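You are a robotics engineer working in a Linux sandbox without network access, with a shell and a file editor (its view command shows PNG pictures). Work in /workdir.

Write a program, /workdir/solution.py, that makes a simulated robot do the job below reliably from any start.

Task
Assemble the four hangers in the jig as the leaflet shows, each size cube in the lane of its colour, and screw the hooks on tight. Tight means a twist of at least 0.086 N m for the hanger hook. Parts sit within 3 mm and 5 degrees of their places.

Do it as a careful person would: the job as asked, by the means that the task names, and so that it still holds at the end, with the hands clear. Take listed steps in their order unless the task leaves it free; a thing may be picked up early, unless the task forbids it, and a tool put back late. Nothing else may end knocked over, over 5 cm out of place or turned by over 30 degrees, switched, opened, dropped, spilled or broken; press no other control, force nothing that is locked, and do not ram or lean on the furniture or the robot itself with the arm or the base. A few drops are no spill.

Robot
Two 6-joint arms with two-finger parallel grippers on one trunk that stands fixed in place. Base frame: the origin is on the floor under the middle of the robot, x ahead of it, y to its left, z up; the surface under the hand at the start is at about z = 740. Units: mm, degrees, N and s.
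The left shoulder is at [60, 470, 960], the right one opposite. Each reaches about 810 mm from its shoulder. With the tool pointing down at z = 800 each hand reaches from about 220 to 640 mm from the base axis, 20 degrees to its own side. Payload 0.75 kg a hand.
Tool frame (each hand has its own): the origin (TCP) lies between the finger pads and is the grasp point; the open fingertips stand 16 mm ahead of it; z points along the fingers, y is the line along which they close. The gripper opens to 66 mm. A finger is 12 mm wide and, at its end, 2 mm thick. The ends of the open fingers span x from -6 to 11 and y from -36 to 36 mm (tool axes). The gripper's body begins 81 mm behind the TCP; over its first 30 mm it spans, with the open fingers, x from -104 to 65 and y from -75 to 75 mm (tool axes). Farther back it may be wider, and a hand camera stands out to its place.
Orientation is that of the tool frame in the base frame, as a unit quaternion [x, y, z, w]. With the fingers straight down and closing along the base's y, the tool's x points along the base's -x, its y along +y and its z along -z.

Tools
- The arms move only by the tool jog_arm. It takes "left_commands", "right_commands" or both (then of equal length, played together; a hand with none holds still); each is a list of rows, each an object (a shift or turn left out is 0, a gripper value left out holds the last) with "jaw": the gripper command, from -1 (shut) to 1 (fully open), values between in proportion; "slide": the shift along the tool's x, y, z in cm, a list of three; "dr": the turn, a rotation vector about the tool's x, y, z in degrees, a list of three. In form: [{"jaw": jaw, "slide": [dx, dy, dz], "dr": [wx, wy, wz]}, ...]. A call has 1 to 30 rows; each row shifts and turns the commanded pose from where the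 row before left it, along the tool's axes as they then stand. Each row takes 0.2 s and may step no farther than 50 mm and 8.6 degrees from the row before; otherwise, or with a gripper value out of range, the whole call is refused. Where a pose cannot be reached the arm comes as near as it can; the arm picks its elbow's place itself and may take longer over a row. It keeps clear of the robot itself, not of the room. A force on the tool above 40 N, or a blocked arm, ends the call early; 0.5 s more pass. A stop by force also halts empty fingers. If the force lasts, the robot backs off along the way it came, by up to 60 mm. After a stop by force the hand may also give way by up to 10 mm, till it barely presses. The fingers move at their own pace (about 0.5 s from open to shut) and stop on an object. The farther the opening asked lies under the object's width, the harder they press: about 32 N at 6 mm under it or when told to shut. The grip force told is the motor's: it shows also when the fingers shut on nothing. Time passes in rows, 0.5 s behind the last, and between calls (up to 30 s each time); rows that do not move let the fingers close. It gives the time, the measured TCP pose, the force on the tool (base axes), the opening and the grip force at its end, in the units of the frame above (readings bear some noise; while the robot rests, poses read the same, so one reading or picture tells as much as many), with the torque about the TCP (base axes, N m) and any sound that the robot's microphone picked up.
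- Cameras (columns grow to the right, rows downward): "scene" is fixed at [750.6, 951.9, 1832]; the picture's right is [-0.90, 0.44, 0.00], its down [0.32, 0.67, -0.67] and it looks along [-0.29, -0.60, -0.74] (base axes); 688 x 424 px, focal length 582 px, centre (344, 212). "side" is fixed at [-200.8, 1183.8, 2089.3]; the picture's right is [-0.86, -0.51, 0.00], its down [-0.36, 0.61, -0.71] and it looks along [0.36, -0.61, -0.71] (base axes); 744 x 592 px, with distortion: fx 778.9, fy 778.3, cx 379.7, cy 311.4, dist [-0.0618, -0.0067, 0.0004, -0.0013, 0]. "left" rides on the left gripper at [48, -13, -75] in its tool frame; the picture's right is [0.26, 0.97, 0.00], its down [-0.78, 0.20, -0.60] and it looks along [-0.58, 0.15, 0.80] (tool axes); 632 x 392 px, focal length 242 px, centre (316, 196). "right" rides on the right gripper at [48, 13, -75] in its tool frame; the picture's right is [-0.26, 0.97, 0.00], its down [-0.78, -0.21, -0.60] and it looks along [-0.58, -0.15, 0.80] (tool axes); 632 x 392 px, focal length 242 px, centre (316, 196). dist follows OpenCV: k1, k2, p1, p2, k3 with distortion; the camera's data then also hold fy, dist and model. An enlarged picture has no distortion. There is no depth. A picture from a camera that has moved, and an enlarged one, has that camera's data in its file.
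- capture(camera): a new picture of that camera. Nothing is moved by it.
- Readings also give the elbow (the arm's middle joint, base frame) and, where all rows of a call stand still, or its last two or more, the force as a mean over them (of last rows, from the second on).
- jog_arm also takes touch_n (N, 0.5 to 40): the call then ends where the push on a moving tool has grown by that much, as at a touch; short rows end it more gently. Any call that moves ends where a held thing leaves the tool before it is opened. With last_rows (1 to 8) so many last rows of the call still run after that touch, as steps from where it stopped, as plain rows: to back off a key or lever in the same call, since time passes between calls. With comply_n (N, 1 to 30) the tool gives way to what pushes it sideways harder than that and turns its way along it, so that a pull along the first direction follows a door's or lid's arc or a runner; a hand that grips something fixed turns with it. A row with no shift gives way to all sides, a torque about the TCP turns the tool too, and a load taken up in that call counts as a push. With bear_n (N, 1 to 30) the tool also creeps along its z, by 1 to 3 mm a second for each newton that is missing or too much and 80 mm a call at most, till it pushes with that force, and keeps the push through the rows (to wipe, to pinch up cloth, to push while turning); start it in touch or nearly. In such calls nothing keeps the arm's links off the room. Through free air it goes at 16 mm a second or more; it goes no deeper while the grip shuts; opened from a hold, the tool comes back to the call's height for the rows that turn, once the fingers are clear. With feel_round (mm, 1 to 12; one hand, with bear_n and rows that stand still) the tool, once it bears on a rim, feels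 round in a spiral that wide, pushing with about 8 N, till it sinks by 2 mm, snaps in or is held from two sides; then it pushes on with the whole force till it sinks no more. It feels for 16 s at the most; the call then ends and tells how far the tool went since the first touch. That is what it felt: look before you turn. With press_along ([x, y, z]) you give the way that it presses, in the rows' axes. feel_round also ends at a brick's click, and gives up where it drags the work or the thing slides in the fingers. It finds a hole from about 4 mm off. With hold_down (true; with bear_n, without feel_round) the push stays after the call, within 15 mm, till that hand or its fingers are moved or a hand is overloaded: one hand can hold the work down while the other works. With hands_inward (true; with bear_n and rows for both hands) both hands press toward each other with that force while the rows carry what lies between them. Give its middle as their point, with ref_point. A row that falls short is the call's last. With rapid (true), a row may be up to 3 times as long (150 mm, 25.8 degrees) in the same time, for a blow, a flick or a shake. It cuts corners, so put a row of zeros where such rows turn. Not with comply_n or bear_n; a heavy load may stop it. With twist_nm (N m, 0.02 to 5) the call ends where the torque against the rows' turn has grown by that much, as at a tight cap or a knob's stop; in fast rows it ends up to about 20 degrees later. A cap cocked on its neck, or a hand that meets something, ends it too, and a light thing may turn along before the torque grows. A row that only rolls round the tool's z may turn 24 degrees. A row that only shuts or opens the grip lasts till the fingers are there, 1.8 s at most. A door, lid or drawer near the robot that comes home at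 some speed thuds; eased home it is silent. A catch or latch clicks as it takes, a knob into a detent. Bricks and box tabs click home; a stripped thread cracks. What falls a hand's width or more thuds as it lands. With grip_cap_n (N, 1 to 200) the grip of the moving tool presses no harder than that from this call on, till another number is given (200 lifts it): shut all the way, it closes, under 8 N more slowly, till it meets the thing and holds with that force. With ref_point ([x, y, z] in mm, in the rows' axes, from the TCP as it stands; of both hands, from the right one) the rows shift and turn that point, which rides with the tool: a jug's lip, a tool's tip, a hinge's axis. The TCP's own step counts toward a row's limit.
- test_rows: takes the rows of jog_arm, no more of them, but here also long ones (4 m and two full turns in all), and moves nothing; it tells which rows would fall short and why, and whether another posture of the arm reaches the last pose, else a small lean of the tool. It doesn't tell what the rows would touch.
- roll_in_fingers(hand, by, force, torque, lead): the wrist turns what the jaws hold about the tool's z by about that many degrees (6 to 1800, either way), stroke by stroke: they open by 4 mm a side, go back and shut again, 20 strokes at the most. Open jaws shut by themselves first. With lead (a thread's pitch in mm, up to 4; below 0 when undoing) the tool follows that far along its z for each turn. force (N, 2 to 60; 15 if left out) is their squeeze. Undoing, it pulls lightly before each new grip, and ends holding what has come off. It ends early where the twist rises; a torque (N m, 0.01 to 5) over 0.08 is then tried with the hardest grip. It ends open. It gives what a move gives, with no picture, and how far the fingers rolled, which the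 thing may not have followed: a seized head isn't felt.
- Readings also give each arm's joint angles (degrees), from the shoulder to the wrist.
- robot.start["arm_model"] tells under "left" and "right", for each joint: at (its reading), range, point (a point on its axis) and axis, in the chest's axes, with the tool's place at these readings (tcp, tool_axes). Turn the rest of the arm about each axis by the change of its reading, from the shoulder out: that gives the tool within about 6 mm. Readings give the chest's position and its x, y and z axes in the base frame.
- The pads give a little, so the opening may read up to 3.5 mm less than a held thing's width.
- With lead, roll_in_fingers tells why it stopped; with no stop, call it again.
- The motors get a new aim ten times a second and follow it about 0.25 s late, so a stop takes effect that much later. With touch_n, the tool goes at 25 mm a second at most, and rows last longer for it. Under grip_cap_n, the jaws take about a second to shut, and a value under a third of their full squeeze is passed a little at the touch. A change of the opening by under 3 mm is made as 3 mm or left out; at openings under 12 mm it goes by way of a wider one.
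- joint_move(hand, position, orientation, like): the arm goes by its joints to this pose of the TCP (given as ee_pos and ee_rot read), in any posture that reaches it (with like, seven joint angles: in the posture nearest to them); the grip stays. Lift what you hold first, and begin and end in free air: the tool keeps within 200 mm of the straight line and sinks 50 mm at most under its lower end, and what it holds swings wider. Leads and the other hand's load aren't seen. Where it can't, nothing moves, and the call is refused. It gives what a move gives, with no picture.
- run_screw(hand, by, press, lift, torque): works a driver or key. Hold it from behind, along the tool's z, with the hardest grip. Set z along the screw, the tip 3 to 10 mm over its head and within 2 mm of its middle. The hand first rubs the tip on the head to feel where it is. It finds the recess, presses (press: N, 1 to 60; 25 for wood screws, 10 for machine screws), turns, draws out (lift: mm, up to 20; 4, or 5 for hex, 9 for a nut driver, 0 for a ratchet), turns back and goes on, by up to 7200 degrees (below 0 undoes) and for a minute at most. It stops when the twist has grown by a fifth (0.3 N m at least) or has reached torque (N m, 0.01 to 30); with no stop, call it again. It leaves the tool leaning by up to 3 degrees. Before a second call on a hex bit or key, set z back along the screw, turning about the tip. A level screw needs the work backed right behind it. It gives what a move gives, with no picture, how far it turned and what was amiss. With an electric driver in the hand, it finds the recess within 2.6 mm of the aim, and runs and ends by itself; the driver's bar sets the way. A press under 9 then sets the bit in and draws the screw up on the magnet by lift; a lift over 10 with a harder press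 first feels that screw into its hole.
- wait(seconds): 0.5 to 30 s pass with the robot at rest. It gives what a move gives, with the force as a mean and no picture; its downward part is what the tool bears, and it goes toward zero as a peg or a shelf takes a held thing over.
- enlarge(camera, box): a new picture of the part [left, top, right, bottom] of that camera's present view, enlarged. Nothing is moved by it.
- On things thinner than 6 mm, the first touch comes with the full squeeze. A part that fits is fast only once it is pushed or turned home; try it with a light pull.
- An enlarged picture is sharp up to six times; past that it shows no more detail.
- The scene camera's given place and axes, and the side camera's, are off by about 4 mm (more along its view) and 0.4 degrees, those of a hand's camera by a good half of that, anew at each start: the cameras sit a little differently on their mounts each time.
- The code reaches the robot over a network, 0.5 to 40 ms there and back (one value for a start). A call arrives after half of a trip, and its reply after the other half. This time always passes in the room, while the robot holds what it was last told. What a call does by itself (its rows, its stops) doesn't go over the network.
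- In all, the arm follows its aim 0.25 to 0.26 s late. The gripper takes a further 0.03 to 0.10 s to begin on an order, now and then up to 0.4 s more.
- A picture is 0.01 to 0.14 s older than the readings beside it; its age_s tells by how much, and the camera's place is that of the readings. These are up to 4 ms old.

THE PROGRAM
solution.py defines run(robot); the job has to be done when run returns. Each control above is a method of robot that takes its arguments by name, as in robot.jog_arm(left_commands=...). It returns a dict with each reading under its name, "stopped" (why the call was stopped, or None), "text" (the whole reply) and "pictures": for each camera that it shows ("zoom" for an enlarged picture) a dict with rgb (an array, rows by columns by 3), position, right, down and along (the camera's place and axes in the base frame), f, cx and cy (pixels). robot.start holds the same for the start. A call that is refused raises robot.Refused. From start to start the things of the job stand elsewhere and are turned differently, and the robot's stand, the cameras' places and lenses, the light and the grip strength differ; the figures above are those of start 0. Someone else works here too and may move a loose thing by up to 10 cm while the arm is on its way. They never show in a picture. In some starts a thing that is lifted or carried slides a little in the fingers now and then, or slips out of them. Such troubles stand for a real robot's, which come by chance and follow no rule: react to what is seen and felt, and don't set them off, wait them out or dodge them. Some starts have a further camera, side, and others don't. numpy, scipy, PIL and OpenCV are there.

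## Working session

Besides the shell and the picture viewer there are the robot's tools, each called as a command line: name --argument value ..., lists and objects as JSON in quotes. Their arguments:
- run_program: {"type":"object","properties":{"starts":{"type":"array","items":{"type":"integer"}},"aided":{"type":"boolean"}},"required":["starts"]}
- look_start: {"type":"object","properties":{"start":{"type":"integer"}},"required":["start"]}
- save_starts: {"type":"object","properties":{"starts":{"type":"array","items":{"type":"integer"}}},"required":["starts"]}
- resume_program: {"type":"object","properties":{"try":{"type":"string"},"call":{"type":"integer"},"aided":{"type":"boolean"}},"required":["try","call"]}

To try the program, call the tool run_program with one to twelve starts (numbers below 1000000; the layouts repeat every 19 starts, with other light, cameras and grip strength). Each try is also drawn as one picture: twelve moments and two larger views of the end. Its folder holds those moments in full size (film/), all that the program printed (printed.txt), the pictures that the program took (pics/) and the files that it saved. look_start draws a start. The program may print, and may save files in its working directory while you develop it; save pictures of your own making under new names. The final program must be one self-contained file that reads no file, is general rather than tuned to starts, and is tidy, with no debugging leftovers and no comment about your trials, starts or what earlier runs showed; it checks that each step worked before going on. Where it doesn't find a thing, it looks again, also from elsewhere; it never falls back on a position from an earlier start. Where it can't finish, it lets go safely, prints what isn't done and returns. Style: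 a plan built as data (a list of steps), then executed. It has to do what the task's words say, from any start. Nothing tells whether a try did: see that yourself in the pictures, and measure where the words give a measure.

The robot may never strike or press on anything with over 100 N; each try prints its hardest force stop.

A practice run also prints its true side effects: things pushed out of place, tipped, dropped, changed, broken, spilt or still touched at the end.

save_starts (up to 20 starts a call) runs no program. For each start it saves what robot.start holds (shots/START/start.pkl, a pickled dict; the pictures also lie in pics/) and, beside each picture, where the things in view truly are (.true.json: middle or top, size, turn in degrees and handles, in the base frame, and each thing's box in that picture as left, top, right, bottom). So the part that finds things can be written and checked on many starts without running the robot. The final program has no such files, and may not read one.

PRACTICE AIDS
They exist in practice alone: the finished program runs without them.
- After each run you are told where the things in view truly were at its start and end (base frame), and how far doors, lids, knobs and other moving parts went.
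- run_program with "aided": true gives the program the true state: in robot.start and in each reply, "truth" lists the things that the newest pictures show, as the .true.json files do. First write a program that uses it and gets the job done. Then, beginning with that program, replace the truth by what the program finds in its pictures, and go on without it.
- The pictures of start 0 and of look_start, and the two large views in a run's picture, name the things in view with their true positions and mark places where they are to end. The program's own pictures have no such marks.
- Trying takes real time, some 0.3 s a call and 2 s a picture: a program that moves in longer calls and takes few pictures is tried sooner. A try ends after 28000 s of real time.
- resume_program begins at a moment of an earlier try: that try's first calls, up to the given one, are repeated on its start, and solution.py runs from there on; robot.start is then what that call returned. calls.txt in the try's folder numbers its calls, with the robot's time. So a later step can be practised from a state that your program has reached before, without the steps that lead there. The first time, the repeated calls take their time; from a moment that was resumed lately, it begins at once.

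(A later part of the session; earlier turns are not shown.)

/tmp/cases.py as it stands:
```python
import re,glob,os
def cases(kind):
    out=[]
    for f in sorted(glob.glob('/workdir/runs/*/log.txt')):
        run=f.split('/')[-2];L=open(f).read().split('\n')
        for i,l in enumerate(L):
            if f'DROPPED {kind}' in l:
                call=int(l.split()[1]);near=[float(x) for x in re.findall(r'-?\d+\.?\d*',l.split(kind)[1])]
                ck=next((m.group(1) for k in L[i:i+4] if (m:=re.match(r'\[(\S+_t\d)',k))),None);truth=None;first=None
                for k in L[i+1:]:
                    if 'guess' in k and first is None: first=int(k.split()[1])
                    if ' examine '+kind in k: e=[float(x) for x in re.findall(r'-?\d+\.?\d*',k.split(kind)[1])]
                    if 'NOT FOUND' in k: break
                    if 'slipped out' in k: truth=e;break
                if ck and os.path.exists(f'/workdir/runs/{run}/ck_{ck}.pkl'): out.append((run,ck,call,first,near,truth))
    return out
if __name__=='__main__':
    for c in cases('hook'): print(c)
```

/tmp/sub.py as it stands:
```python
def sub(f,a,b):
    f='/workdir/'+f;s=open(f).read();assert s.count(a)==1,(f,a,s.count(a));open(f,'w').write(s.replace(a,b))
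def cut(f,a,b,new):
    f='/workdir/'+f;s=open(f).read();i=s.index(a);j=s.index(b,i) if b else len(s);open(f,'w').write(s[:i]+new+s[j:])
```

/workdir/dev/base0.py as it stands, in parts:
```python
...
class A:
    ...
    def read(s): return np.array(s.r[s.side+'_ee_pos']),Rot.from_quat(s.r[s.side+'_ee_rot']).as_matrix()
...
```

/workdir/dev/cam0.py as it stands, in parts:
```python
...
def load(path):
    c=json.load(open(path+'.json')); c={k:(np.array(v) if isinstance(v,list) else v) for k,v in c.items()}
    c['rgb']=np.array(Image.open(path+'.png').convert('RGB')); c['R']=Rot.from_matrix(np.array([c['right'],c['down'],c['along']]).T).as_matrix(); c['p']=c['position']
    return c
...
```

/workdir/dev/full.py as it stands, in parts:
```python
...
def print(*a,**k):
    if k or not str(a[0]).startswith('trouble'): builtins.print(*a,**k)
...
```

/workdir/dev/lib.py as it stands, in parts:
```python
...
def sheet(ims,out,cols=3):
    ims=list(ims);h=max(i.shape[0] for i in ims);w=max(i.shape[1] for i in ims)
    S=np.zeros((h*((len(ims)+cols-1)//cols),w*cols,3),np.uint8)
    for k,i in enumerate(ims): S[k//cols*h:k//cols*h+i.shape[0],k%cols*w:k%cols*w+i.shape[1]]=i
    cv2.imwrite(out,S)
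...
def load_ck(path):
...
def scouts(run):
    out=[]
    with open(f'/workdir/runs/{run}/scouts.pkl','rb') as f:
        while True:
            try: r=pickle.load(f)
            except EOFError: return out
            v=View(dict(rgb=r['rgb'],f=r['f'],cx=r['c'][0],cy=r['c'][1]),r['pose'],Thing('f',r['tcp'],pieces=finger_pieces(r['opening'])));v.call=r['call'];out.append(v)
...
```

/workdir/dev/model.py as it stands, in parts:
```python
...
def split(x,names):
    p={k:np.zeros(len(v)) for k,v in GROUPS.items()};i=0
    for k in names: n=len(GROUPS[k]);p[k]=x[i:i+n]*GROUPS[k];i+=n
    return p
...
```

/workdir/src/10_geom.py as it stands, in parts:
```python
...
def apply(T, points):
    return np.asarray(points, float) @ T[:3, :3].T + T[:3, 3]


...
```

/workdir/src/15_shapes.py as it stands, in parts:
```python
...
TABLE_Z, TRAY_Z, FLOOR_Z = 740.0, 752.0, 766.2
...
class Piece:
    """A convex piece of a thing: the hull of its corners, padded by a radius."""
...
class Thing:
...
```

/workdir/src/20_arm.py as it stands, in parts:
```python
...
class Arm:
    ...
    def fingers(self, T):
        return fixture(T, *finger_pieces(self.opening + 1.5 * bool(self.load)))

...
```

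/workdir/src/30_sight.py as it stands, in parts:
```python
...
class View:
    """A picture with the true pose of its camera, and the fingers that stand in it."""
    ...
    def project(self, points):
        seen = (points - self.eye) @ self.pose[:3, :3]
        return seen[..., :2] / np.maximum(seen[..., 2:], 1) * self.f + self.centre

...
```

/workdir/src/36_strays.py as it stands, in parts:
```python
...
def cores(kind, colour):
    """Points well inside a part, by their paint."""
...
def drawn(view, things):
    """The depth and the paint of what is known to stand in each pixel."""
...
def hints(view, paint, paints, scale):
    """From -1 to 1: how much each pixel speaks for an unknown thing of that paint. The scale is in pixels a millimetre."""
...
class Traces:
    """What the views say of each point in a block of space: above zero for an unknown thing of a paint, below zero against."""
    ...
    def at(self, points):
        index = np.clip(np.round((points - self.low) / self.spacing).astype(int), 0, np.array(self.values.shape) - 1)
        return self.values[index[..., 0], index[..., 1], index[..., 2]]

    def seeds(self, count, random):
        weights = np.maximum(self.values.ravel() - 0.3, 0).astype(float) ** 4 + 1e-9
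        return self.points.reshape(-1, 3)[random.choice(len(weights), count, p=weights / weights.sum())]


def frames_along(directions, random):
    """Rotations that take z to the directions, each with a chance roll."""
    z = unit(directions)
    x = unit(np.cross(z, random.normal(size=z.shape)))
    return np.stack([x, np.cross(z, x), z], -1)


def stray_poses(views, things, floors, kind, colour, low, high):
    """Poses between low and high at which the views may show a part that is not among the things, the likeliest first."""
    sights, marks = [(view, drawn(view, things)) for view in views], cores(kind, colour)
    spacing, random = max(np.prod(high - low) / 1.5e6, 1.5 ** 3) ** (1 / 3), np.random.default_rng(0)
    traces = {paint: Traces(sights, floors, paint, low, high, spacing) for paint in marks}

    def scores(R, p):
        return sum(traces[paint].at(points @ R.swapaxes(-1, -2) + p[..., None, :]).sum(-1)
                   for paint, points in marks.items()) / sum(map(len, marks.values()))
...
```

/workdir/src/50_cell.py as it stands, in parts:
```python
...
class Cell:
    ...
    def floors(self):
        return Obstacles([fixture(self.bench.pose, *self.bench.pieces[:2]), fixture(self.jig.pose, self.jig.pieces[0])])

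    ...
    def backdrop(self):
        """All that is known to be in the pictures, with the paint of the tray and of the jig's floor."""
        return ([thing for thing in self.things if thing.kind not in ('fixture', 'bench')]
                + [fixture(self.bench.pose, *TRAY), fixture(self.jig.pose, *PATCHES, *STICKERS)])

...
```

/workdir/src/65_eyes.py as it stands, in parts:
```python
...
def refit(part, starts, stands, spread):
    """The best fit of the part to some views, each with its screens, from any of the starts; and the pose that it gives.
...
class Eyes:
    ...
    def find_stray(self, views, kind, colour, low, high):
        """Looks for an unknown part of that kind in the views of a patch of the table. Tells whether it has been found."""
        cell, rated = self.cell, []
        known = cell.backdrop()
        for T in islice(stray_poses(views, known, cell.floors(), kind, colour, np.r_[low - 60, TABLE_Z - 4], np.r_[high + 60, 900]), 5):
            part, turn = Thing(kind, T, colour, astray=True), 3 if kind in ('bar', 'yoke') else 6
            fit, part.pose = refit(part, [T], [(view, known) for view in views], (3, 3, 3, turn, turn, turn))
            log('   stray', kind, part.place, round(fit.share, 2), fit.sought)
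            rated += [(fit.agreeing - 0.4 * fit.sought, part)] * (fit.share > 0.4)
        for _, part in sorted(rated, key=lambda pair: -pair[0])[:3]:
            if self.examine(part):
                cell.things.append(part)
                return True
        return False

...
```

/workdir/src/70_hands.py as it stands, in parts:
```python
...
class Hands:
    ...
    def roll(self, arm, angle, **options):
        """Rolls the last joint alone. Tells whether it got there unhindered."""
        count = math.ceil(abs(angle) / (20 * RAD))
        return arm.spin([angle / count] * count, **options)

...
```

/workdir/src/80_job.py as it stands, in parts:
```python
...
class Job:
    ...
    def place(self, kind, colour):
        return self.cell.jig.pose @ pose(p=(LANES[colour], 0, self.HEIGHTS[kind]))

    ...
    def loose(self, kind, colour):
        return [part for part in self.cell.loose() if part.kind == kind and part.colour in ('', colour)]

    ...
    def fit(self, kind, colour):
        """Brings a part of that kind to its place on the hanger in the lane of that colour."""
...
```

```bash
mkdir -p /tmp/hk; cat > /tmp/h1.py <<'E'
exec(open('/workdir/dev/lib.py').read());exec(open('/tmp/cases.py').read().split("if __name__")[0])
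log=lambda *a:None
data=[]
for run,ck,call,first,near,truth in cases('hook'):
    job=load_ck(f'{run}/ck_{ck}.pkl');C=job.cell
    held=[a.load for a in C.arms if a.load]
    for h in held:
        if h in C.things: C.things.remove(h)
    V=[v for v in scouts(run) if call<v.call<=first]
    print(run,len(V),[h.kind for h in held],[(p.kind,p.place.round(),p.astray) for p in C.loose() if p.kind=='hook'],near)
    pickle.dump(dict(run=run,ck=ck,near=near,truth=truth,views=[(v.rgb.astype(np.uint8),v.f,v.centre,v.pose,v.fingers.pose,[(p.corners,p.radius,p.paint) for p in v.fingers.pieces]) for v in V]),open(f'/tmp/hk/{run}.pkl','wb'))
E
cd /workdir; python3 /tmp/h1.py; cat dev/debug.py; cat dev/aid.py
```

```text
042_start104 6 ['hook'] [('hook', array([ 307., -323.,  752.]), False), ('hook', array([ 307., -391.,  752.]), False), ('hook', array([ 308., -459.,  752.]), False)] [520.15, -89.7, 875.94]
042_start108 6 ['hook'] [] [469.94, -281.32, 939.54]
042_start111 6 ['hook'] [] [377.09, -132.85, 873.56]
042_start97 6 ['hook'] [('hook', array([ 356., -431.,  752.]), False)] [426.76, -210.1, 903.07]
042_start98 6 ['hook'] [('hook', array([ 352., -433.,  752.]), False)] [362.18, -24.89, 885.99]
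055_start410 6 ['hook'] [('hook', array([ 355., -292.,  752.]), False), ('hook', array([ 358., -360.,  752.]), False), ('hook', array([ 358., -428.,  752.]), False)] [565.35, -25.48, 875.82]
055_start411 6 ['hook'] [('hook', array([ 305., -378.,  752.]), False)] [388.19, -3.3, 869.74]
055_start412 6 ['hook'] [('hook', array([ 406., -273.,  752.]), False), ('hook', array([ 406., -476.,  752.]), False), ('hook', array([ 406., -409.,  752.]), False)] [497.41, -259.31, 879.23]
055_start414 6 ['hook'] [('hook', array([ 360., -289.,  752.]), False)] [444.98, -67.37, 866.4]
055_start415 6 ['hook'] [('hook', array([ 365., -323.,  752.]), False), ('hook', array([ 366., -391.,  752.]), False)] [509.9, -145.7, 870.05]
055_start416 6 ['hook'] [('hook', array([ 354., -293.,  752.]), False), ('hook', array([ 354., -427.,  752.]), False)] [431.39, -32.4, 872.17]
055_start417 6 ['hook'] [('hook', array([ 350., -241.,  752.]), False), ('hook', array([ 353., -309.,  752.]), False), ('hook', array([ 355., -377.,  752.]), False)] [560.7, -0.34, 895.84]
055_start418 6 ['hook'] [('hook', array([ 357., -359.,  752.]), False)] [364.66, -275.61, 839.95]
055_start420 6 ['hook'] [] [357.29, -292.62, 814.29]

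# ---- dev only
import pickle,sys,types,os,time
def _register():
    m=types.ModuleType('<run_path>');m.__dict__.update(globals());sys.modules['<run_path>']=m
class Counting:
    def __init__(s,robot,n=0): s._r=robot;s.n=n;s.start=robot.start;s.Refused=robot.Refused;s.t=0;s.last=None
    def __getattr__(s,k):
        f=getattr(s._r,k)
        def g(**kw):
            s.n+=1;r=f(**kw);s.t=r.get('t',s.t);s.last=r;return r
        return g
class _P(pickle.Pickler):
    def persistent_id(s,o): return 'robot' if isinstance(o,Counting) else None
def checkpoint(name,obj,robot):
    _register()
    with open(f'ck_{name}.pkl','wb') as f: _P(f).dump((obj,robot.n,robot.start))
    with open('log.txt','a') as f: print(f'[{name} call {robot.n} t {robot.t:.0f} cpu {time.process_time():.0f}]',file=f)
def restore(path,robot):
    _register();R=Counting(robot)
    class U(pickle.Unpickler):
        def persistent_load(s,p): return R
    obj,R.n,R.start=U(open(path,'rb')).load();return obj,R
np.set_printoptions(precision=2,suppress=True,linewidth=200)

ROBOT=[None];NFIT=[0]
def log(*a):
    head=f'{ROBOT[0].t:5.0f} {ROBOT[0].n:4d} f{NFIT[0]}'
    with open('log.txt','a') as f: print(head,*a,file=f)
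    if any(w in str(a[0]) for w in('ERROR',)): print(head,*a,flush=True)
def scene(robot,P,k=6,cam='scene'):
    c=robot.start['pictures'].get(cam)
    if c is None: return
    X=np.array(P)-c['position'];u=c['cx']+c['f']*(X@c['right'])/(X@c['along']);w=c['cy']+c['f']*(X@c['down'])/(X@c['along'])
    H,W=c['rgb'].shape[:2]
    try: robot.enlarge(camera=cam,box=[u-W/2/k,w-H/2/k,u+W/2/k,w+H/2/k])
    except Exception as e: pass
_track=track
def track(sights,pieces,spread,tries=48):
    f=_track(sights,pieces,spread,tries);NFIT[0]+=1
    def png(v):
        if not hasattr(v,'file'): v.file=f'v{NFIT[0]}_{id(v)%100000}.png';cv2.imwrite('fit_'+v.file,v.rgb.astype(np.uint8),[cv2.IMWRITE_PNG_COMPRESSION,1])
        return v.file
    P=lambda ps:[(p.corners,p.radius,p.paint) for p in ps]
    rec=dict(n=NFIT[0],who=sys._getframe(1).f_code.co_name,pieces=P(pieces),spread=spread,nudge=f.nudge,share=f.share,call=ROBOT[0].n,
        sights=[dict(file=png(s.view),f=s.view.f,c=s.view.centre+.5,cam=s.view.pose,fingers=(s.view.fingers.pose,P(s.view.fingers.pieces)),pose=s.pose.copy(),label=type(s)!=Sight,
                     screens=[(t.kind,t.pose.copy(),None if t.pieces is SHAPES.get(t.kind) else P(t.pieces)) for t in s.screens]) for s in sights])
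    with open('fits.pkl','ab') as o: pickle.dump(rec,o)
    return f
_play=Arm.play
def _logged(s,rows,**o):
    t=ROBOT[0].t
    try: _play(s,rows,**o)
    finally:
        with open('moves.txt','a') as f: print(f'{ROBOT[0].n:4d} {s.side[0]} {sys._getframe(2).f_code.co_name[:7]:7s} n{len(rows):2d} dt{ROBOT[0].t-t:4.1f} q',(s.q/RAD).round(1),'miss',((s.q-s.wish)/RAD).round(2),'mm',(s.tcp[:3,3]-s.tool(s.wish)[:3,3]).round(1),'F',s.force,file=f)
Arm.play=_logged
_lookd=look
def look(arm,target=None,span=None):
    v=_lookd(arm,target,span)
    if sys._getframe(1).f_code.co_name=='scout':
        with open('scouts.pkl','ab') as o: pickle.dump(dict(call=ROBOT[0].n,rgb=v.rgb.astype(np.uint8),f=v.f,c=v.centre+.5,pose=v.pose,tcp=arm.tcp,opening=arm.opening),o)
    return v
def truths(): return ROBOT[0].capture(camera='scene').get('truth') or []
def true_skew(colour):
    J=truths();c=[t for t in J if t['name'].startswith(colour)];j=[t for t in J if 'jig' in t['name']]
    return round((c[0]['yaw']-j[0]['yaw']+45)%90-45) if c and j else None
_skew=Eyes.skew
def _skew2(s,cube):
    a=_skew(s,cube);log('SKEW',cube.colour,round(a/RAD,1),'true',true_skew(cube.colour));return a
Eyes.skew=_skew2
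def verdict(job):
    J=truths();j=[t for t in J if 'jig' in t['name']]
    if not j: return
    B=job.cell.jig.pose;T=flat_pose(j[0]['centre'],yaw_of(B)+wrap((j[0]['yaw']+90)*RAD-yaw_of(B),math.pi));out=[]
    for colour,x in LANES.items():
        row=[]
        for kind,z in (('bar',813),('yoke',807),('cube',844),('hook',889)):
            c=[(apply(inv(T),t['centre'])[:2]-(x,0),t) for t in J if kind in t['name'] and (kind!='cube' or colour in t['name'])]
            d,t=min(c,key=lambda p:np.linalg.norm(p[0])) if c else (np.array([99,99]),None)
            if np.linalg.norm(d)>20: row.append(kind+' NONE');continue
            yaw=(t['yaw']-j[0]['yaw']+45)%90-45
            row.append(f"{kind[0]} {np.linalg.norm(d):.0f},{t['centre'][2]-z:.0f}"+(f",y{yaw:.0f}" if kind=='cube' else '')+(f",t{t['tilt']}" if t['tilt'] else ''))
        out.append(colour[0].upper()+': '+' '.join(row))
    log('VERDICT',' | '.join(out))
```

```bash
cd /workdir; cat src/70_hands.py
```

```text
# ---------------------------------------------------------------- handling

FORK, PRISED = 5.0, 11.5        # the jaws' opening on a hook's wire; one at which the wire no longer lies along the pads
TIGHT = 0.27                    # the twist to which hooks are done up, with room for the friction in the reading


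class Hands:
    """Takes, sets down and screws on parts."""

    def __init__(self, cell, eyes):
        self.cell, self.eyes = cell, eyes
        self.turns = dict.fromkeys(COLOURS, 0.0)        # by which each lane's hook has been screwed on

    def come_to(self, arm, T, opening, hover):
        self.cell.make_room(arm)
        arm.jaws(opening)
        self.cell.travel(arm, arm.posture(backed(T, hover)))

    def withdraw(self, arm, distance, way=backed):
        """Draws the hand back, or up, that far, or as far as the arm reaches."""
        ends = [way(arm.tcp, share * distance) for share in (1, 0.85, 0.7, 0.4, 0)]
        arm.glide(next((T for T in ends if arm.joints(T, arm.range) is not None), arm.tcp), rest=1)

    def let_go(self, arm):
        part = arm.load
        with suppress(Trouble):
            arm.glide(arm.tcp)
        arm.jaws(arm.grip.opening)
        arm.load = None
        self.withdraw(arm, HANDLING[part.kind].hover)

    def give_up(self, arm):
        """Opens the hand where it is, and looks what has become of the part."""
        part = arm.load
        part.pose = arm.tcp @ arm.hold
        try:
            self.let_go(arm)
        finally:
            if not arm.load:
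                self.eyes.lose(part)

    def approach(self, leg, part):
        """Brings the open hand astride the part, if that still is where and how the leg expects it. Gives the pose aimed at."""
        arm, grip, giver = leg.arm, leg.grip, self.cell.other(leg.arm)
        part.pose = leg.start
        self.come_to(arm, part.pose @ grip.pose, grip.opening, HANDLING[part.kind].hover)
        for doubt in (3, 1.2):
            turn = doubt * (0.5 if part.kind in ('bar', 'yoke') else 1.5)
            height, lean = (doubt, turn) if giver.load else (1, turn / 2) if part.astray else (0.7, 0.2)
            if not self.eyes.measure(arm, part, (doubt, doubt, height, lean, lean, turn)):
                self.withdraw(arm, 30)
                if not giver.load:
                    self.eyes.lose(part)
                raise Trouble(f'the {part.kind} was not where it had been')
            if gap(part.pose, leg.start)[1] > 45 * RAD:
                self.withdraw(arm, 30)
                raise Trouble(f'the {part.kind} lies another way round')
            T = part.pose @ grip.pose
            if doubt > 2:
                arm.glide(backed(T, 14), learn=0.5, rest=1)
        free = arm.force[2]
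        arm.settle(T, 1.0, TIP)
        for _ in range(4):
            if arm.force[2] > free + 5:        # the fingertips have met the ground
                log('   touched', arm.force)
                T = raised(T, 1.3)
                arm.glide(T)
        return T

    def take(self, leg, part):
        """Takes the part: from the other hand, or from where it lies, and then it is lifted."""
        arm, grip, giver = leg.arm, leg.grip, self.cell.other(leg.arm)
        T = self.approach(leg, part)
        arm.jaws(0)
        found = arm.opening
        if found < 1.2 or abs(found - grip.width + 1) > (2.2 if grip.fine else 4.5):
            arm.jaws(grip.opening)
            self.withdraw(arm, HANDLING[part.kind].hover)
            if not giver.load:
                self.eyes.lose(part)
            raise Trouble(f'the jaws shut to {found:.0f} mm, not on the {part.kind}')
        arm.load, arm.grip, arm.source, arm.slipped = part, grip, None if giver.load else part.pose, False
        arm.grasp = arm.hold = shifted(inv(grip.pose), arm.tcp[:3, :3].T @ (T[:3, 3] - arm.tcp[:3, 3]) * (1, 0, 1))
        if giver.load:
            self.let_go(giver)
            self.cell.park(giver)
        else:
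            arm.glide(raised(arm.tcp, leg.rise), rest=1)
        if self.check(arm) > HANDLING[part.kind].slide or grip.fine and arm.opening < grip.width - 3.2:
            raise Trouble(f'the {part.kind} has slid in the fingers')

    def check(self, arm):
        """Makes sure of the held part. Tells how far it has slid in the fingers."""
        part = arm.load
        if arm.opening < (7 if part.kind in ('yoke', 'cube') else 1.2) or arm.slipped:
            self.give_up(arm)
            raise Trouble(f'the {part.kind} slipped out of the fingers')
        self.eyes.check_hold(arm)
        return math.dist(apply(inv(arm.grasp), PADS), apply(inv(arm.hold), PADS))

    def miss(self, arm, goal):
        """Where the held part's leading point is, from where it is at the goal."""
        lead = HANDLING[arm.load.kind].lead
        return apply(arm.tcp @ arm.hold, lead) - apply(goal, lead)

    def lower(self, arm, goal, height):
        """Aims the held part that far above the goal; tells how far above it the part has got."""
        arm.glide(raised(goal, height) @ inv(arm.hold), step=6)
        return self.miss(arm, goal)[2]

    def touch(self, arm, goal, spot, depth):
        """Brings the held part down at a spot, to that depth below its entry at most.

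        Tells where it came down, and where it has slid to from there."""
        how, trial = HANDLING[arm.load.kind], shifted(goal, spot)
        arm.settle(raised(trial, how.entry + 3.5) @ inv(arm.hold), how.play, apply(arm.hold, how.lead))
        aimed = self.miss(arm, goal)
        self.lower(arm, trial, how.entry - depth)
        reached = self.miss(arm, goal) - how.entry * UP
        log('   peck', spot[:2], aimed[:2], reached, arm.force)
        return np.r_[aimed[:2], reached[2]], reached

    def thread(self, arm, goal):
        """Feels the held part onto a stud, by light touches at the likeliest spots. Gives the goal as felt, or None.

        A hook drops by little, so the height of the stud's tip is felt first, with a touch on either side of its middle."""
        how, hook = HANDLING[arm.load.kind], arm.load.kind == 'hook'
        ahead = unit((goal[:3, 3] - (arm.tcp @ arm.lens)[:3, 3]) * (1, 1, 0))
        spots = area((-4, -4), (4.1, 4.1), 0.25)
        prior = (1 + (spots @ ahead / 1.5) ** 2 + (spots @ np.cross(UP, ahead) / 1.1) ** 2) ** -1.5

        def fitting(offsets):
            return np.exp(-(np.linalg.norm(offsets[..., :2], axis=-1) / (1.3 * how.play)) ** 4)

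        def touch(spot, depth):
            if touches:
                arm.glide(raised(arm.tcp, max(rim, touches[-1][2]) + 4.5 - touches[-1][2]))
            touches.extend(self.touch(arm, goal, spot, depth))
            return max(rim, touches[-1][2])

        touches, rim, chances = [], -2.5 if hook else -1.2, fitting(spots[:, None] - spots)
        for side in (-1, 1) if hook else ():
            rim = touch(4 * side * self.cell.jig.pose[:3, 1], 3)
        for _ in range(6):
            odds = prior * np.prod([0.4 + fitting(spots - old) if old[2] < rim - 1.9 else 1 - 0.75 * fitting(spots - old)
                                    for old in touches], axis=0)
            rim = touch(spots[np.argmax(chances @ odds)], 4.7 - rim)
            if touches[-1][2] < rim - 1.9:
                return shifted(goal, touches[-1] * (1, 1, 0) + hook * (rim + THREAD) * UP)
        return None

    def sink(self, arm, goal, floor=-7):
        """Lowers the held part step by step, till it rests on something. Tells how far above the goal it has got."""
        height, stalls, free = self.miss(arm, goal)[2], 0, max(arm.force[2], 0)
        while stalls < 3 and height > floor:
            before, target = height, max(height - 9, min(height - 4, max(floor - 1.5, -3))) - 2 * stalls
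            height = self.lower(arm, goal, target)
            if height < 12 or height > target + 3:
                log('   down', round(target, 1), self.miss(arm, goal), arm.force)
            push = arm.force[2] - free
            if height < 1.5 and (height > target + 1.8 or push > 8) or height > target + 6 and push > 2.5:
                break
            stalls += before - height < 2
        return height

    def seated(self, arm, goal):
        """Lowers the held part, and tells whether it comes to rest at the goal."""
        height = self.sink(arm, goal)
        if height > 2.6:
            self.lower(arm, goal, height)
            self.check(arm)
            height = self.miss(arm, goal)[2]
            log('   SHORT', self.miss(arm, goal))
        return -(2.5 if arm.load.kind == 'hook' else 7) < height < 2.6

    def wiggle(self, arm, goal, top, depth, size):
        """Lowers the held part from that height above the goal, to and fro, so that its ends find their slots."""
        count = 10 * round(depth / 5)
        steps = zip(np.arange(1, count + 1) * math.pi / 5, np.linspace(top, top - depth, count))
        path = [goal @ pose(rot_z(size * RAD * math.sin(1.5 * t)), (0, 2 * size * math.sin(t), height)) for t, height in steps]
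        arm.follow([arm.posture(T @ inv(arm.hold)) for T in path], rest=1)

    def work_in(self, arm, goal):
        """Works a yoke down its stud and into the slots. Tells whether it got to the goal.

        An end that catches tilts the yoke, so later tries lean it either way."""
        rim = BLOCK_TOP - BAR_TOP
        self.sink(arm, goal, rim + 5)
        for pitch, size in ((0, 1), (1.5, 1.3), (-1.5, 1.3), (0, 2), (3, 1.5), (-3, 1.5)):
            leaning = goal @ pose(p=46 * UP) @ pose(rot_x(pitch * RAD)) @ pose(p=-46 * UP)
            top = max(self.miss(arm, goal)[2], rim + 3)
            if self.miss(arm, goal)[2] < rim:
                arm.glide(raised(leaning, top + 2) @ inv(arm.hold), step=6)
            self.wiggle(arm, leaning, top, 10, size)
            log('   wiggle', pitch, size, self.miss(arm, goal))
            if self.seated(arm, goal):
                return True
        return False

    def slot_in(self, arm, goal):
        """Lowers a bar into the jig's slots, while the other hand watches. Tells whether it got to the goal."""
        jig = self.cell.jig
        place = inv(jig.pose) @ goal

        def end_heights():
            return apply(inv(jig.pose @ place) @ arm.tcp @ arm.hold, [(0, -125, 0), (0, 125, 0)])[:, 2]

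        for _ in range(3):
            self.check(arm)
            arm.glide(raised(arm.tcp, BLOCK_TOP + 12 - end_heights().min()), rest=2)
            self.eyes.watch(arm)
            arm.settle(raised(jig.pose @ place, BLOCK_TOP + 6) @ inv(arm.hold), 0.8, arm.hold[:3, 3])
            self.wiggle(arm, jig.pose @ place, BLOCK_TOP + 5, 16, 1)
            self.eyes.watch(arm)
            near, far = end_heights()
            log('   half', near, far)
            if max(near, far) < BLOCK_TOP - 4.2 and abs(near - far) < 4 and -7 < self.sink(arm, jig.pose @ place) < 2.6:
                return True
            log('   STUCK')
            place = place @ pose(p=(0, np.clip(0.4 * (near - far), -1.2, 1.2), 0))        # away from the end that caught
            self.lift_clear(arm, jig.pose @ place)
        return False

    def mount(self, arm, goal, hanger):
        """Sets the held part down at the goal: a bar in its slots, anything else on the stud of the hanger."""
        part, how = arm.load, HANDLING[arm.load.kind]
        self.cell.travel(arm, arm.posture(raised(goal, how.entry + HEADROOM) @ inv(arm.hold)))
        for _ in range(3 if hanger else 1):
            if self.stud_on(arm, goal, hanger) if hanger else self.slot_in(arm, goal):
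                part.pose = goal
                self.let_go(arm)
                return
            self.lift_clear(arm, goal)
        raise Trouble(f'the {part.kind} does not go into its place')

    def stud_on(self, arm, goal, hanger):
        """Lowers the held part over the hanger's stud. Tells whether it got to the goal."""
        kind = arm.load.kind
        self.check(arm)
        goal = shifted(goal, self.eyes.measure_stud(arm, hanger))
        arm.glide(raised(goal, HANDLING[kind].entry + 8) @ inv(arm.hold), learn=0.5, rest=1)
        self.check(arm)
        goal = self.thread(arm, goal)
        return goal is not None and (self.work_in if kind == 'yoke' else self.seated)(arm, goal)

    def lift_clear(self, arm, goal):
        """Lifts the held part straight up, off the stud or out of the slots."""
        rise = HANDLING[arm.load.kind].entry + HEADROOM - self.miss(arm, goal)[2]
        self.withdraw(arm, max(rise, 0), raised)

    def set_down(self, arm, goal):
        """Sets the held part down at the goal, or on whatever stops it above there."""
        part = arm.load
        if np.linalg.norm(self.miss(arm, goal)[:2]) > 20 or gap(arm.tcp @ arm.hold, goal)[1] > 30 * RAD:
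            self.cell.travel(arm, arm.posture(raised(goal, LIFT + HEADROOM) @ inv(arm.hold)))
            self.check(arm)
        arm.settle(raised(goal, np.clip(self.miss(arm, goal)[2], 5, 18)) @ inv(arm.hold))
        if self.sink(arm, goal) > 2.6:
            self.check(arm)
            goal = arm.tcp @ arm.hold
        part.pose = goal
        self.let_go(arm)

    def hold_out(self, arm, goal):
        """Holds the part out for the other hand."""
        self.cell.travel(arm, arm.posture(goal @ arm.grip.pose))
        self.check(arm)
        arm.load.pose = arm.tcp @ arm.hold

    def put_back(self, arm):
        """Sets the held part down where it was taken from, or else on free ground; a hook never on its peg."""
        part, cell = arm.load, self.cell
        cell.make_room(arm)
        arm.play([{}])
        self.check(arm)
        part.pose = arm.tcp @ arm.hold
        back = arm.source is not None and (part.kind != 'hook' or part.astray)
        if back and np.linalg.norm(part.place[:2] - arm.source[:2, 3]) < 20:
            return self.set_down(arm, arm.source)
        if cell.scenery(part).clearance(apply(part.pose, part_points(part.kind)), 8) < 7:
            self.withdraw(arm, cell.way_out(part), raised)
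        held, room = Grip(inv(arm.hold), arm.grip.width, arm.grip.opening), cell.scenery(part)
        for goals in ([arm.source] * back, [T @ A for T in resting_places(cell, part) for A in HANDLING[part.kind].alike]):
            goal = grip_cost(arm, held, goals, LIFT + HEADROOM, HANDLING[part.kind].hover, room, part.pose)[1]
            if goal is not None:
                part.astray |= goal is not arm.source
                return self.set_down(arm, goal)
        raise Trouble(f'there is no place to put the {part.kind}')

    def put_down(self, arm):
        """Lowers the held part onto whatever lies under it, and leaves it there."""
        T = arm.tcp @ arm.hold
        with suppress(Trouble):
            self.sink(arm, raised(T, TABLE_Z - apply(T, part_points(arm.load.kind))[:, 2].min()))
        self.give_up(arm)

    def swing_jig(self, arm, pivot, angle):
        """Slides the jig round a pivot, holding it by the end that is nearer to the arm."""
        jig = self.cell.jig
        end = np.sign(apply(inv(jig.pose), arm.shoulder)[1])
        goal, room = turned_about(jig.pose, pivot, angle), self.cell.scenery(jig)

        def cost(G):
            return abs(G[0, 3]) / 100 + sum(reach_cost(arm, T @ G, backed(T @ G, 50)) + squeeze_cost(room, T @ G, 46, 50)
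                                            for T in (jig.pose, goal))

        T = jig.pose @ min((astride((x, 119 * end, 16), hand_axes(heading, tilt), 4) for x in (-70, 0, 70)
                            for heading in (0, math.pi) for tilt in degrees(0, 40, 10)), key=cost)
        self.come_to(arm, T, 46, 50)
        arm.glide(backed(T, 12), learn=0.5)
        arm.settle(T, 0.7, TIP)
        arm.jaws(0)
        log('   jig grip', arm.opening)
        start = arm.tcp
        try:
            arm.follow([arm.posture(turned_about(start, pivot, share * angle)) for share in eased(12)], rest=2)
            self.cell.move_jig(arm.tcp @ inv(start) @ jig.pose)
        finally:
            arm.glide(arm.tcp)
            arm.jaws(46)
            self.withdraw(arm, 50)

    def roll(self, arm, angle, **options):
        """Rolls the last joint alone. Tells whether it got there unhindered."""
        count = math.ceil(abs(angle) / (20 * RAD))
        return arm.spin([angle / count] * count, **options)

    def sunk(self, lane):
        return min(self.turns[lane] * PITCH, THREAD)

    def fork(self, arm, hook, least):
        """Brings the open hand astride the hook's loop, at a roll above the least one.

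        Gives heading, tilt and roll; None if no hook is there."""
        cost, heading, tilt = fork_stance(arm, loop_top(hook), self.cell.scenery(hook))
        if cost == math.inf:
            raise Trouble('there is no room to turn the hook')

        def roll_at_wire():
            wire = hand_axes(heading, tilt).T @ hook.pose[:3, 0]
            return least + (math.atan2(wire[1], wire[0]) - least) % math.pi

        for _ in range(3):
            roll = roll_at_wire()
            self.come_to(arm, fork_pose(loop_top(hook), heading, tilt, roll), 40, 35)
            log('   fork', round(cost, 2), round(heading / RAD), round(tilt / RAD), round(roll / RAD))
            if not self.eyes.measure_hook(arm, hook):
                return None
            turn = wrap(roll_at_wire() - roll, math.pi)
            if abs(turn) < 12 * RAD:
                arm.poise(fork_pose(loop_top(hook), heading, tilt, roll + turn))
                return heading, tilt, roll + turn
        raise Trouble('the hook is not to be made out')

    def unfork(self, arm):
        arm.jaws(66)
        self.withdraw(arm, 35)

    def note_turn(self, arm, hook, lane, angle):
        """Takes note that the hook has been screwed on by an angle, up to where the fork stands."""
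        seat = raised(hook.pose, self.sunk(lane))
        self.turns[lane] += angle / (2 * math.pi)
        hook.pose = flat_pose(seat[:3, 3] - self.sunk(lane) * UP, math.atan2(-arm.tcp[0, 1], arm.tcp[1, 1]))

    def pull_tight(self, arm):
        """Turns on in small steps for as long as the twist keeps rising. Gives the greatest twist."""
        twists = []
        while len(twists) < 7 and not (twists and twists[-1] > TIGHT or len(twists) > 3 and twists[-1] < 0.1):
            arm.spin([7 * RAD, 0, 0])
            twists.append(arm.twist)
            log('     tighten', round(arm.q[5] / RAD), round(arm.twist, 2), arm.opening)
        return max(twists)

    def strokes(self, arm, hook, lane, heading, tilt, roll):
        """Turns the hook on, half a turn at a stroke, till it is tight or the fork loses it. Tells whether it is tight."""
        for stroke in range(16):
            arm.jaws(FORK)
            if arm.opening > PRISED:
                log('   CROSSWISE', arm.opening)
                break
            start = arm.q[5]
            free = self.roll(arm, math.pi / 2 - roll, twist_nm=0.12)
            if not free or stroke > 12:
                log('   stroke', stroke, free, round(arm.q[5] / RAD), round(arm.twist, 2), arm.opening, arm.force)
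            twist = 0 if free and arm.twist < 0.12 else self.pull_tight(arm)
            roll += (arm.q[5] - start) * arm.sense
            self.note_turn(arm, hook, lane, (arm.q[5] - start) * arm.sense)
            if twist > 0.17:
                log('   turns', round(self.turns[lane], 2), 'twist', round(twist, 2))
                return twist > TIGHT and arm.opening < PRISED
            arm.jaws(66)
            T = fork_pose(loop_top(hook), heading, tilt, roll)
            if math.dist(apply(arm.tcp, TIP), apply(T, TIP)) > 2.7:
                log('     drift', stroke, apply(arm.tcp, TIP) - apply(T, TIP))
                arm.poise(T)
            log('     at', stroke, apply(arm.tcp, TIP) - apply(T, TIP))
            if roll > math.pi / 2 - 0.2:
                self.roll(arm, -math.pi)
                roll -= math.pi
        return False

    def screw(self, arm, hook, lane):
        """Spins the hook down and pulls it tight, with the fingers as a fork on its loop. Tells whether the hook was there."""
        for _ in range(4):
            if not (stance := self.fork(arm, hook, -115 * RAD)):
                return False
            try:
                tight = self.strokes(arm, hook, lane, *stance)
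            finally:
                self.unfork(arm)
            if tight and self.sunk(lane) < 0.85 * THREAD:
                raise Trouble('the hook sticks before it is down')
            if tight:
                return True
            log('   AGAIN')
        raise Trouble('the hook does not get tight')

    def slacken(self, arm, hook, lane):
        """Undoes the hook by a quarter of a turn, which frees the cube under it."""
        if self.fork(arm, hook, -45 * RAD):
            try:
                arm.jaws(FORK)
                arm.spin([-10 * RAD] * 9)
                self.note_turn(arm, hook, lane, -90 * RAD)
            finally:
                self.unfork(arm)

    def square(self, cube, angle):
        """Turns a cube on its stud to that angle from its ideal pose, by a pinch from the side."""
        arm, T = side_pinch(self.cell.arms, cube.pose @ pose(rot_z(angle)), self.cell.scenery(cube))
        self.come_to(arm, T @ pose(p=-60 * UP), 27, 0)
        seen = Thing('cube', cube.pose, cube.colour)
        self.eyes.measure(arm, seen, (1.5, 1.5, 0.7, 0.3, 0.3, 6), cube)
        T = shifted(T, seen.place - cube.place)
        arm.glide(T @ pose(p=-16 * UP), learn=0.5, rest=1)
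        arm.settle(T, 0.8, TIP)
        arm.jaws(0)
        log('   pinch', arm.side, T[:3, 2], arm.opening)
        arm.jaws(27)
        arm.glide(T @ pose(p=-60 * UP), rest=1)
```

```bash
cat > /tmp/h2.py <<'E'
exec(open('/workdir/dev/lib.py').read())
log=lambda *a:None
TRUE={'055_start420':(355,-293,752),'055_start410':(538,-72,770),'055_start417':(552,-15,770)}
def case(run):
    d=pickle.load(open(f'/tmp/hk/{run}.pkl','rb'));job=load_ck(f"{run}/ck_{d['ck']}.pkl");C=job.cell
    for a in C.arms:
        if a.load in C.things: C.things.remove(a.load)
    V=[View(dict(rgb=r,f=f,cx=c[0]+.5,cy=c[1]+.5),P,Thing('f',T,pieces=[Piece(*p) for p in ps])) for r,f,c,P,T,ps in d['views']]
    near=np.array(d['near']);low,high=np.clip([near[:2]-130,near[:2]+130],(215,-600),(760,600))
    return C,V,low,high,np.array(d['truth'][:3] if d['truth'] else TRUE.get(run,(0,0,0)))
RUNS=[f[8:-4] for f in sorted(glob.glob('/tmp/hk/*.pkl'))]
if __name__=='__main__':
  for run in sys.argv[1:] or RUNS:
    C,V,low,high,tr=case(run);known=C.backdrop();t=time.time();out=[]
    for T in islice(stray_poses(V,known,C.floors(),'hook','',np.r_[low-60,TABLE_Z-4],np.r_[high+60,900]),12):
        part=Thing('hook',T);fit,P=refit(part,[T],[(v,known) for v in V],(3,3,3,6,6,6))
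        out.append(f"{'*' if np.linalg.norm(P[:3,3]-tr)<25 else ' '}{P[:3,3].round().astype(int)} {fit.share:.2f} {fit.agreeing-.4*fit.sought:.0f}")
    print(run,tr,round(time.time()-t),'s');print('    ',' |'.join(out),flush=True)
E
cd /workdir; export OMP_NUM_THREADS=1 OPENBLAS_NUM_THREADS=1; (python3 /tmp/h2.py 042_start97 042_start98 055_start410 > /tmp/o1 2>&1 &  python3 /tmp/h2.py 055_start417 055_start420 055_start416 >/tmp/o2 2>&1; wait); cat /tmp/o1 /tmp/o2
```

```text
042_start97 [0 0 0] 4 s
      [ 412 -231  760] 0.69 81 | [ 412 -230  761] 0.67 79 | [ 413 -230  760] 0.69 81 | [ 406 -235  767] 0.64 65 | [ 405 -233  761] 0.60 57
042_start98 [0 0 0] 5 s
      [560 143 751] 0.65 16 | [567 142 753] 0.64 18 | [558 137 762] 0.61 19 | [466 133 770] 0.55 12 | [558 142 754] 0.64 15 | [553 146 752] 0.48 6 | [562 142 751] 0.64 14 | [488 137 764] 0.58 16 | [505 137 762] 0.57 19 | [548 144 750] 0.70 16 | [549 139 754] 0.58 17 | [459 117 803] 0.56 18
055_start410 [538 -72 770] 5 s
      [821 -11 806] 0.24 -33 | [736 -17 808] 0.38 -3 | [775  24 811] 0.53 26 | [793  28 816] 0.41 3 | [768  24 814] 0.53 25 | [805  17 814] 0.44 7 | [729 -42 816] 0.45 11 | [737  20 830] 0.40 0 | [703  -7 850] 0.49 18 | [699 -29 835] 0.44 7 | [711   0 845] 0.43 5 | [768  30 814] 0.49 19
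055_start417 [552 -15 770] 6 s
      [ 694 -129  756] 0.50 23 | [ 683 -123  769] 0.50 23 | [ 695 -138  755] 0.50 23 | [ 684 -130  764] 0.44 9 | [ 700 -138  752] 0.48 16 | [ 676 -115  772] 0.46 14 | [687 -56 762] 0.53 29 | [ 695 -137  755] 0.49 17 | [692 -76 757] 0.54 30 | [698 -50 747] 0.57 28 | [697 -61 750] 0.51 21 | [691 -63 756] 0.52 28
055_start420 [ 355 -293  752] 6 s
      [ 475 -199  762] 0.34 -5 | [ 527 -198  770] 0.47 18 | [ 531 -199  753] 0.50 15 | [ 563 -187  754] 0.38 -2 | [ 488 -194  763] 0.28 -11 | [ 552 -187  750] 0.37 -4 | [ 460 -198  765] 0.36 -5 | [ 542 -189  748] 0.41 1 | [ 428 -198  769] 0.47 17 | [ 453 -187  756] 0.33 -7 | [ 419 -184  759] 0.40 1 | [ 452 -199  753] 0.52 18
055_start416 [ 457.26 -126.19  797.45] 6 s
     *[ 457 -126  797] 0.74 70 |*[ 457 -126  797] 0.75 72 |*[ 457 -126  797] 0.75 72 |*[ 457 -126  797] 0.74 70 |*[ 457 -127  797] 0.62 43 | [ 534 -187  835] 0.55 13 | [ 527 -181  878] 0.56 16 | [ 572 -189  764] 0.65 22 | [ 544 -184  839] 0.56 13 | [ 525 -191  825] 0.58 17 | [ 523 -185  855] 0.60 19 | [ 530 -182  859] 0.55 13
```

```bash
cat > /tmp/h3.py <<'E'
import sys
exec(open('/tmp/h2.py').read().split("if __name__")[0])
ims=[]
for a in sys.argv[1:]:
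    run,k=a.split(':');C,V,low,high,tr=case(run);known=C.backdrop()
    for j in k:
        v=V[int(j)];d,p=drawn(v,known);h=hints(v,'chrome',p,v.f/np.linalg.norm(np.r_[(low+high)/2,818]-v.eye))
        im=v.rgb[...,::-1].astype(np.uint8).copy();cv2.circle(im,tuple(v.project(tr*1.).astype(int)),25,(255,0,255),1)
        ims+=[im,cv2.cvtColor(np.clip((h+.5)/1.5*255,0,255).astype(np.uint8),cv2.COLOR_GRAY2BGR)]
sheet(ims,'/tmp/s.png',2)
E
cd /workdir; python3 /tmp/h3.py 055_start420:0 055_start410:0 055_start417:1 042_start98:0
```

```text
(no output)
```

View /tmp/s.png

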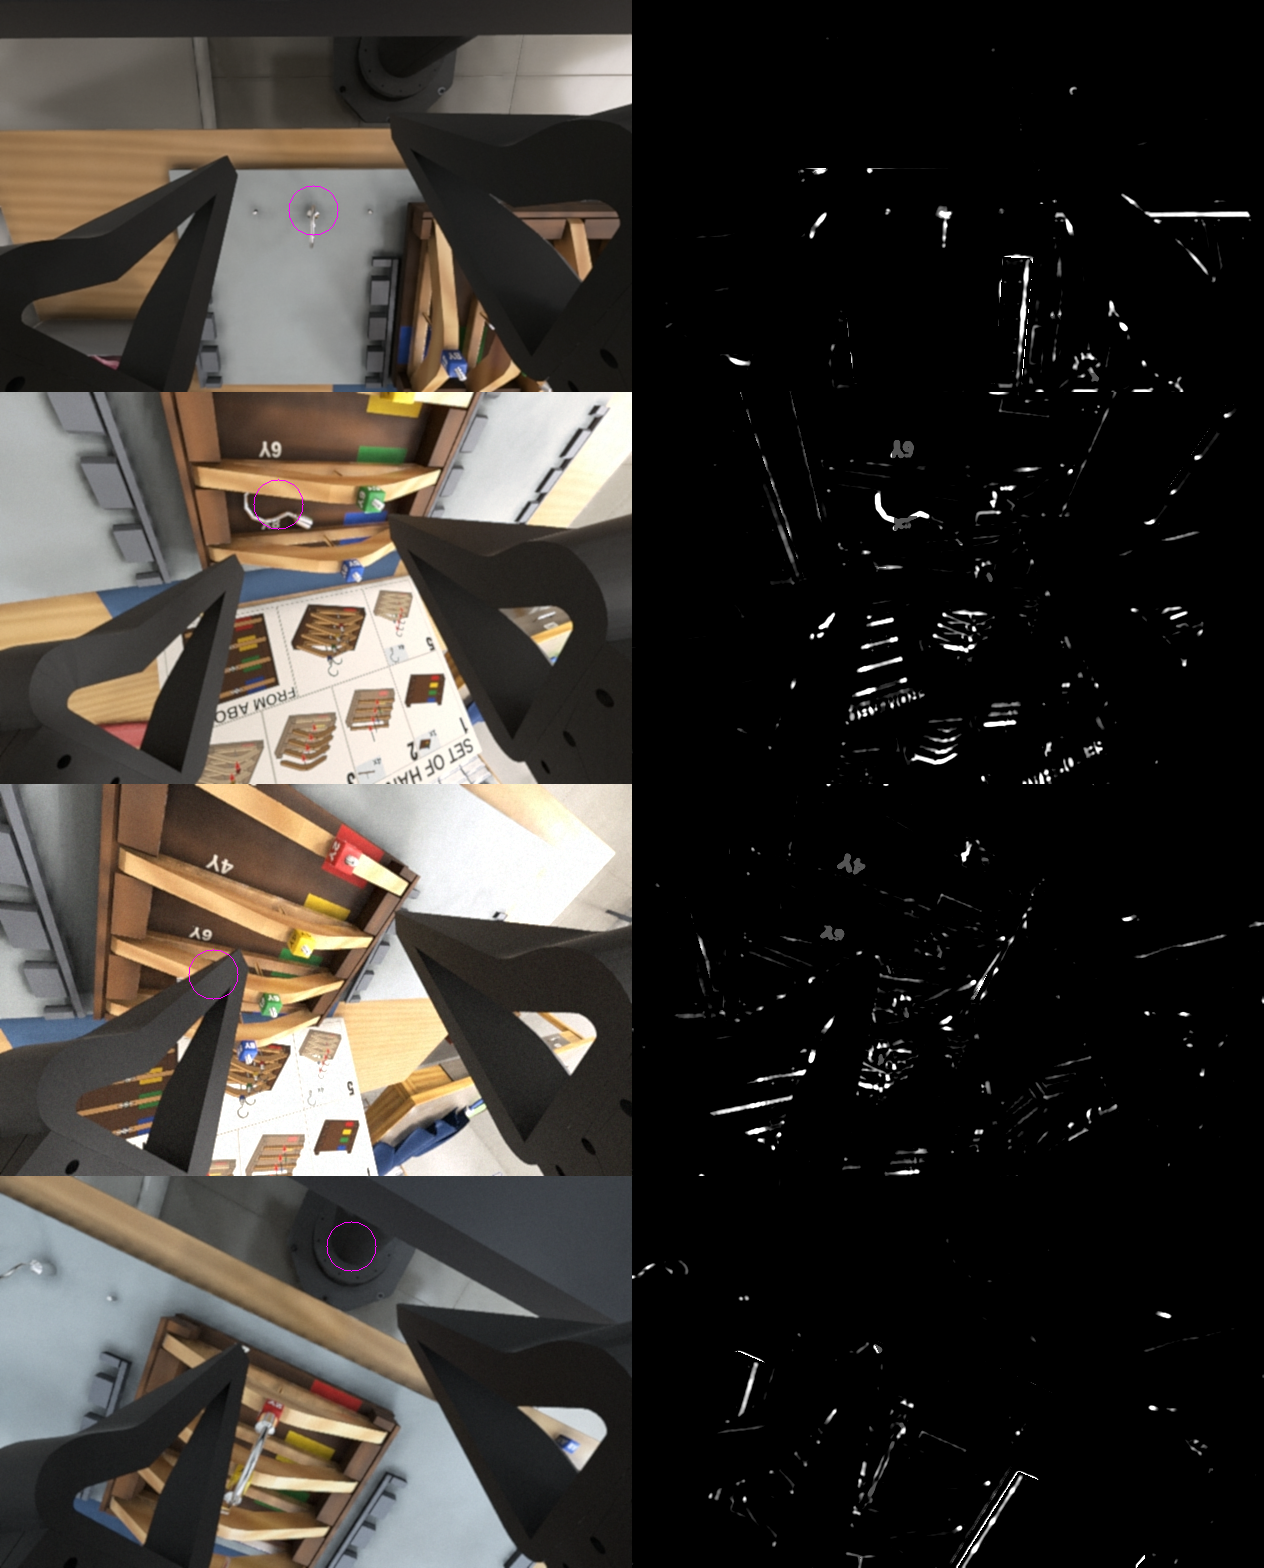

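```bash
cd /workdir; cat /tmp/sub.py; cp -r src old/v8_src; cat > /tmp/e1.py <<'E'
exec(open('/tmp/sub.py').read())
cut('src/36_strays.py','    def seeds(self','def frames_along','''    def clusters(self, reach):
        """The traces within reach of each of the strongest spots, as points with their weights."""
        points, weights = self.points[self.values > 0.3], (self.values[self.values > 0.3].astype(float) - 0.3) ** 4
        strengths = uniform_filter(np.maximum(self.values - 0.3, 0) ** 3, round(20 / self.spacing))[self.values > 0.3]
        while strengths.max(initial=0) > 0:
            distances = np.linalg.norm(points - points[strengths.argmax()], axis=1)
            strengths[distances < 0.7 * reach] = 0
            yield points[distances < reach], weights[distances < reach]


''')
s=open('src/36_strays.py').read()
i=s.index('def stray_poses')
s=s[:i]+'''def best_matches(seeds, marks, scores, random):
    """Poses at which the marks of a part score well, grown from pairs of seeds that two of them would lie on."""
    points, inner = next(iter(marks.values())), np.concatenate(list(marks.values()))
    (a, b), (u, v) = seeds.reshape(2, -1, 3), random.choice(points, (2, len(seeds) // 2))
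    span = np.linalg.norm(v - u, axis=1)
    fitting = np.flatnonzero((abs(np.linalg.norm(b - a, axis=1) - span) < 4) & (span > 0.3 * span.max()) & (a != b).any(1))[:15000]
    a, b, u, v = a[fitting], b[fitting], u[fitting], v[fitting]
    R = frames_along(b - a, random) @ frames_along(v - u, random).swapaxes(1, 2)
    p, middle, extent = a - np.einsum('nij,nj->ni', R, u), points.mean(0), np.ptp(inner, axis=0)
    levers = np.maximum(np.roll(extent, 1), np.roll(extent, 2)) / 2
    for count, step in zip((300, 200, 150, 100, 80, 60, 40, 40, 40, 40), 5 * 0.82 ** np.arange(10) if len(p) else ()):
        best = np.argsort(-scores(R, p))[:count]
        jolts = random.normal(size=(len(best), 40, 6)) * step * np.linspace(0, 1.5, 40)[:, None]
        turned = R[best, None] @ Rotation.from_rotvec((jolts[..., 3:] / levers).reshape(-1, 3)).as_matrix().reshape(-1, 40, 3, 3)
        moved = (p[best] + R[best] @ middle)[:, None] + jolts[..., :3] - turned @ middle
        kept = np.arange(len(best)), scores(turned, moved).argmax(1)
        R, p = turned[kept], moved[kept]
    given = []
    for score, T in sorted(zip(scores(R, p), map(pose, R, p)), key=lambda pair: -pair[0]):
        if score > 0.4 and all(np.linalg.norm(apply(T, inner)[:, None] - old, axis=2).min(1).max() > 7 for old in given):
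            given.append(apply(T, inner))
            log('     guess', round(score, 2), T[:3, 3], T[:3, 2])
            yield T


def stray_poses(views, things, floors, kind, colour, low, high):
    """Poses between low and high at which the views may show a part that is not among the things."""
    sights, marks = [(view, drawn(view, things)) for view in views], cores(kind, colour)
    spacing, random = max(np.prod(high - low) / 1.5e6, 1.5 ** 3) ** (1 / 3), np.random.default_rng(0)
    traces = {paint: Traces(sights, floors, paint, low, high, spacing) for paint in marks}

    def scores(R, p):
        return sum(traces[paint].at(points @ R.swapaxes(-1, -2) + p[..., None, :]).sum(-1)
                   for paint, points in marks.items()) / sum(map(len, marks.values()))

    reach, count, each = {'cube': (30, 5, 2), 'hook': (65, 10, 2)}.get(kind, (230, 3, 3))
    for points, weights in islice(next(iter(traces.values())).clusters(reach), count):
        yield from islice(best_matches(random.choice(points, 300000, p=weights / weights.sum()), marks, scores, random), each)
'''
open('src/36_strays.py','w').write(s)
sub('src/65_eyes.py',"for T in islice(stray_poses(views, known, cell.floors(), kind, colour, np.r_[low - 60, TABLE_Z - 4], np.r_[high + 60, 900]), 5):","for T in stray_poses(views, known, cell.floors(), kind, colour, np.r_[low - 60, TABLE_Z - 4], np.r_[high + 60, 900]):")
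E
python3 /tmp/e1.py; head -30 src/10_geom.py; tail -5 src/36_strays.py; grep -n "def frames_along" -B4 src/36_strays.py
```

```text
def sub(f,a,b):
    f='/workdir/'+f;s=open(f).read();assert s.count(a)==1,(f,a,s.count(a));open(f,'w').write(s.replace(a,b))
def cut(f,a,b,new):
    f='/workdir/'+f;s=open(f).read();i=s.index(a);j=s.index(b,i) if b else len(s);open(f,'w').write(s[:i]+new+s[j:])
import math
from contextlib import suppress
from dataclasses import dataclass
from functools import lru_cache, partial
from itertools import islice, product
from typing import Callable

import cv2
import numpy as np
from scipy.optimize import least_squares
from scipy.spatial.transform import Rotation

RAD = math.pi / 180
UP = np.array([0.0, 0.0, 1.0])


class Trouble(Exception):
    """A step did not work out; it may be tried again."""


class Missing(Exception):
    """A part is nowhere to be seen, so a step has to be given up."""


# ---------------------------------------------------------------- geometry

def rot_x(a):
    c, s = math.cos(a), math.sin(a)
    return np.array([[1, 0, 0], [0, c, -s], [0, s, c]])

                   for paint, points in marks.items()) / sum(map(len, marks.values()))

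    reach, count, each = {'cube': (30, 5, 2), 'hook': (65, 10, 2)}.get(kind, (230, 3, 3))
    for points, weights in islice(next(iter(traces.values())).clusters(reach), count):
        yield from islice(best_matches(random.choice(points, 300000, p=weights / weights.sum()), marks, scores, random), each)
78-            strengths[distances < 0.7 * reach] = 0
79-            yield points[distances < reach], weights[distances < reach]
80-
81-
82:def frames_along(directions, random):
```

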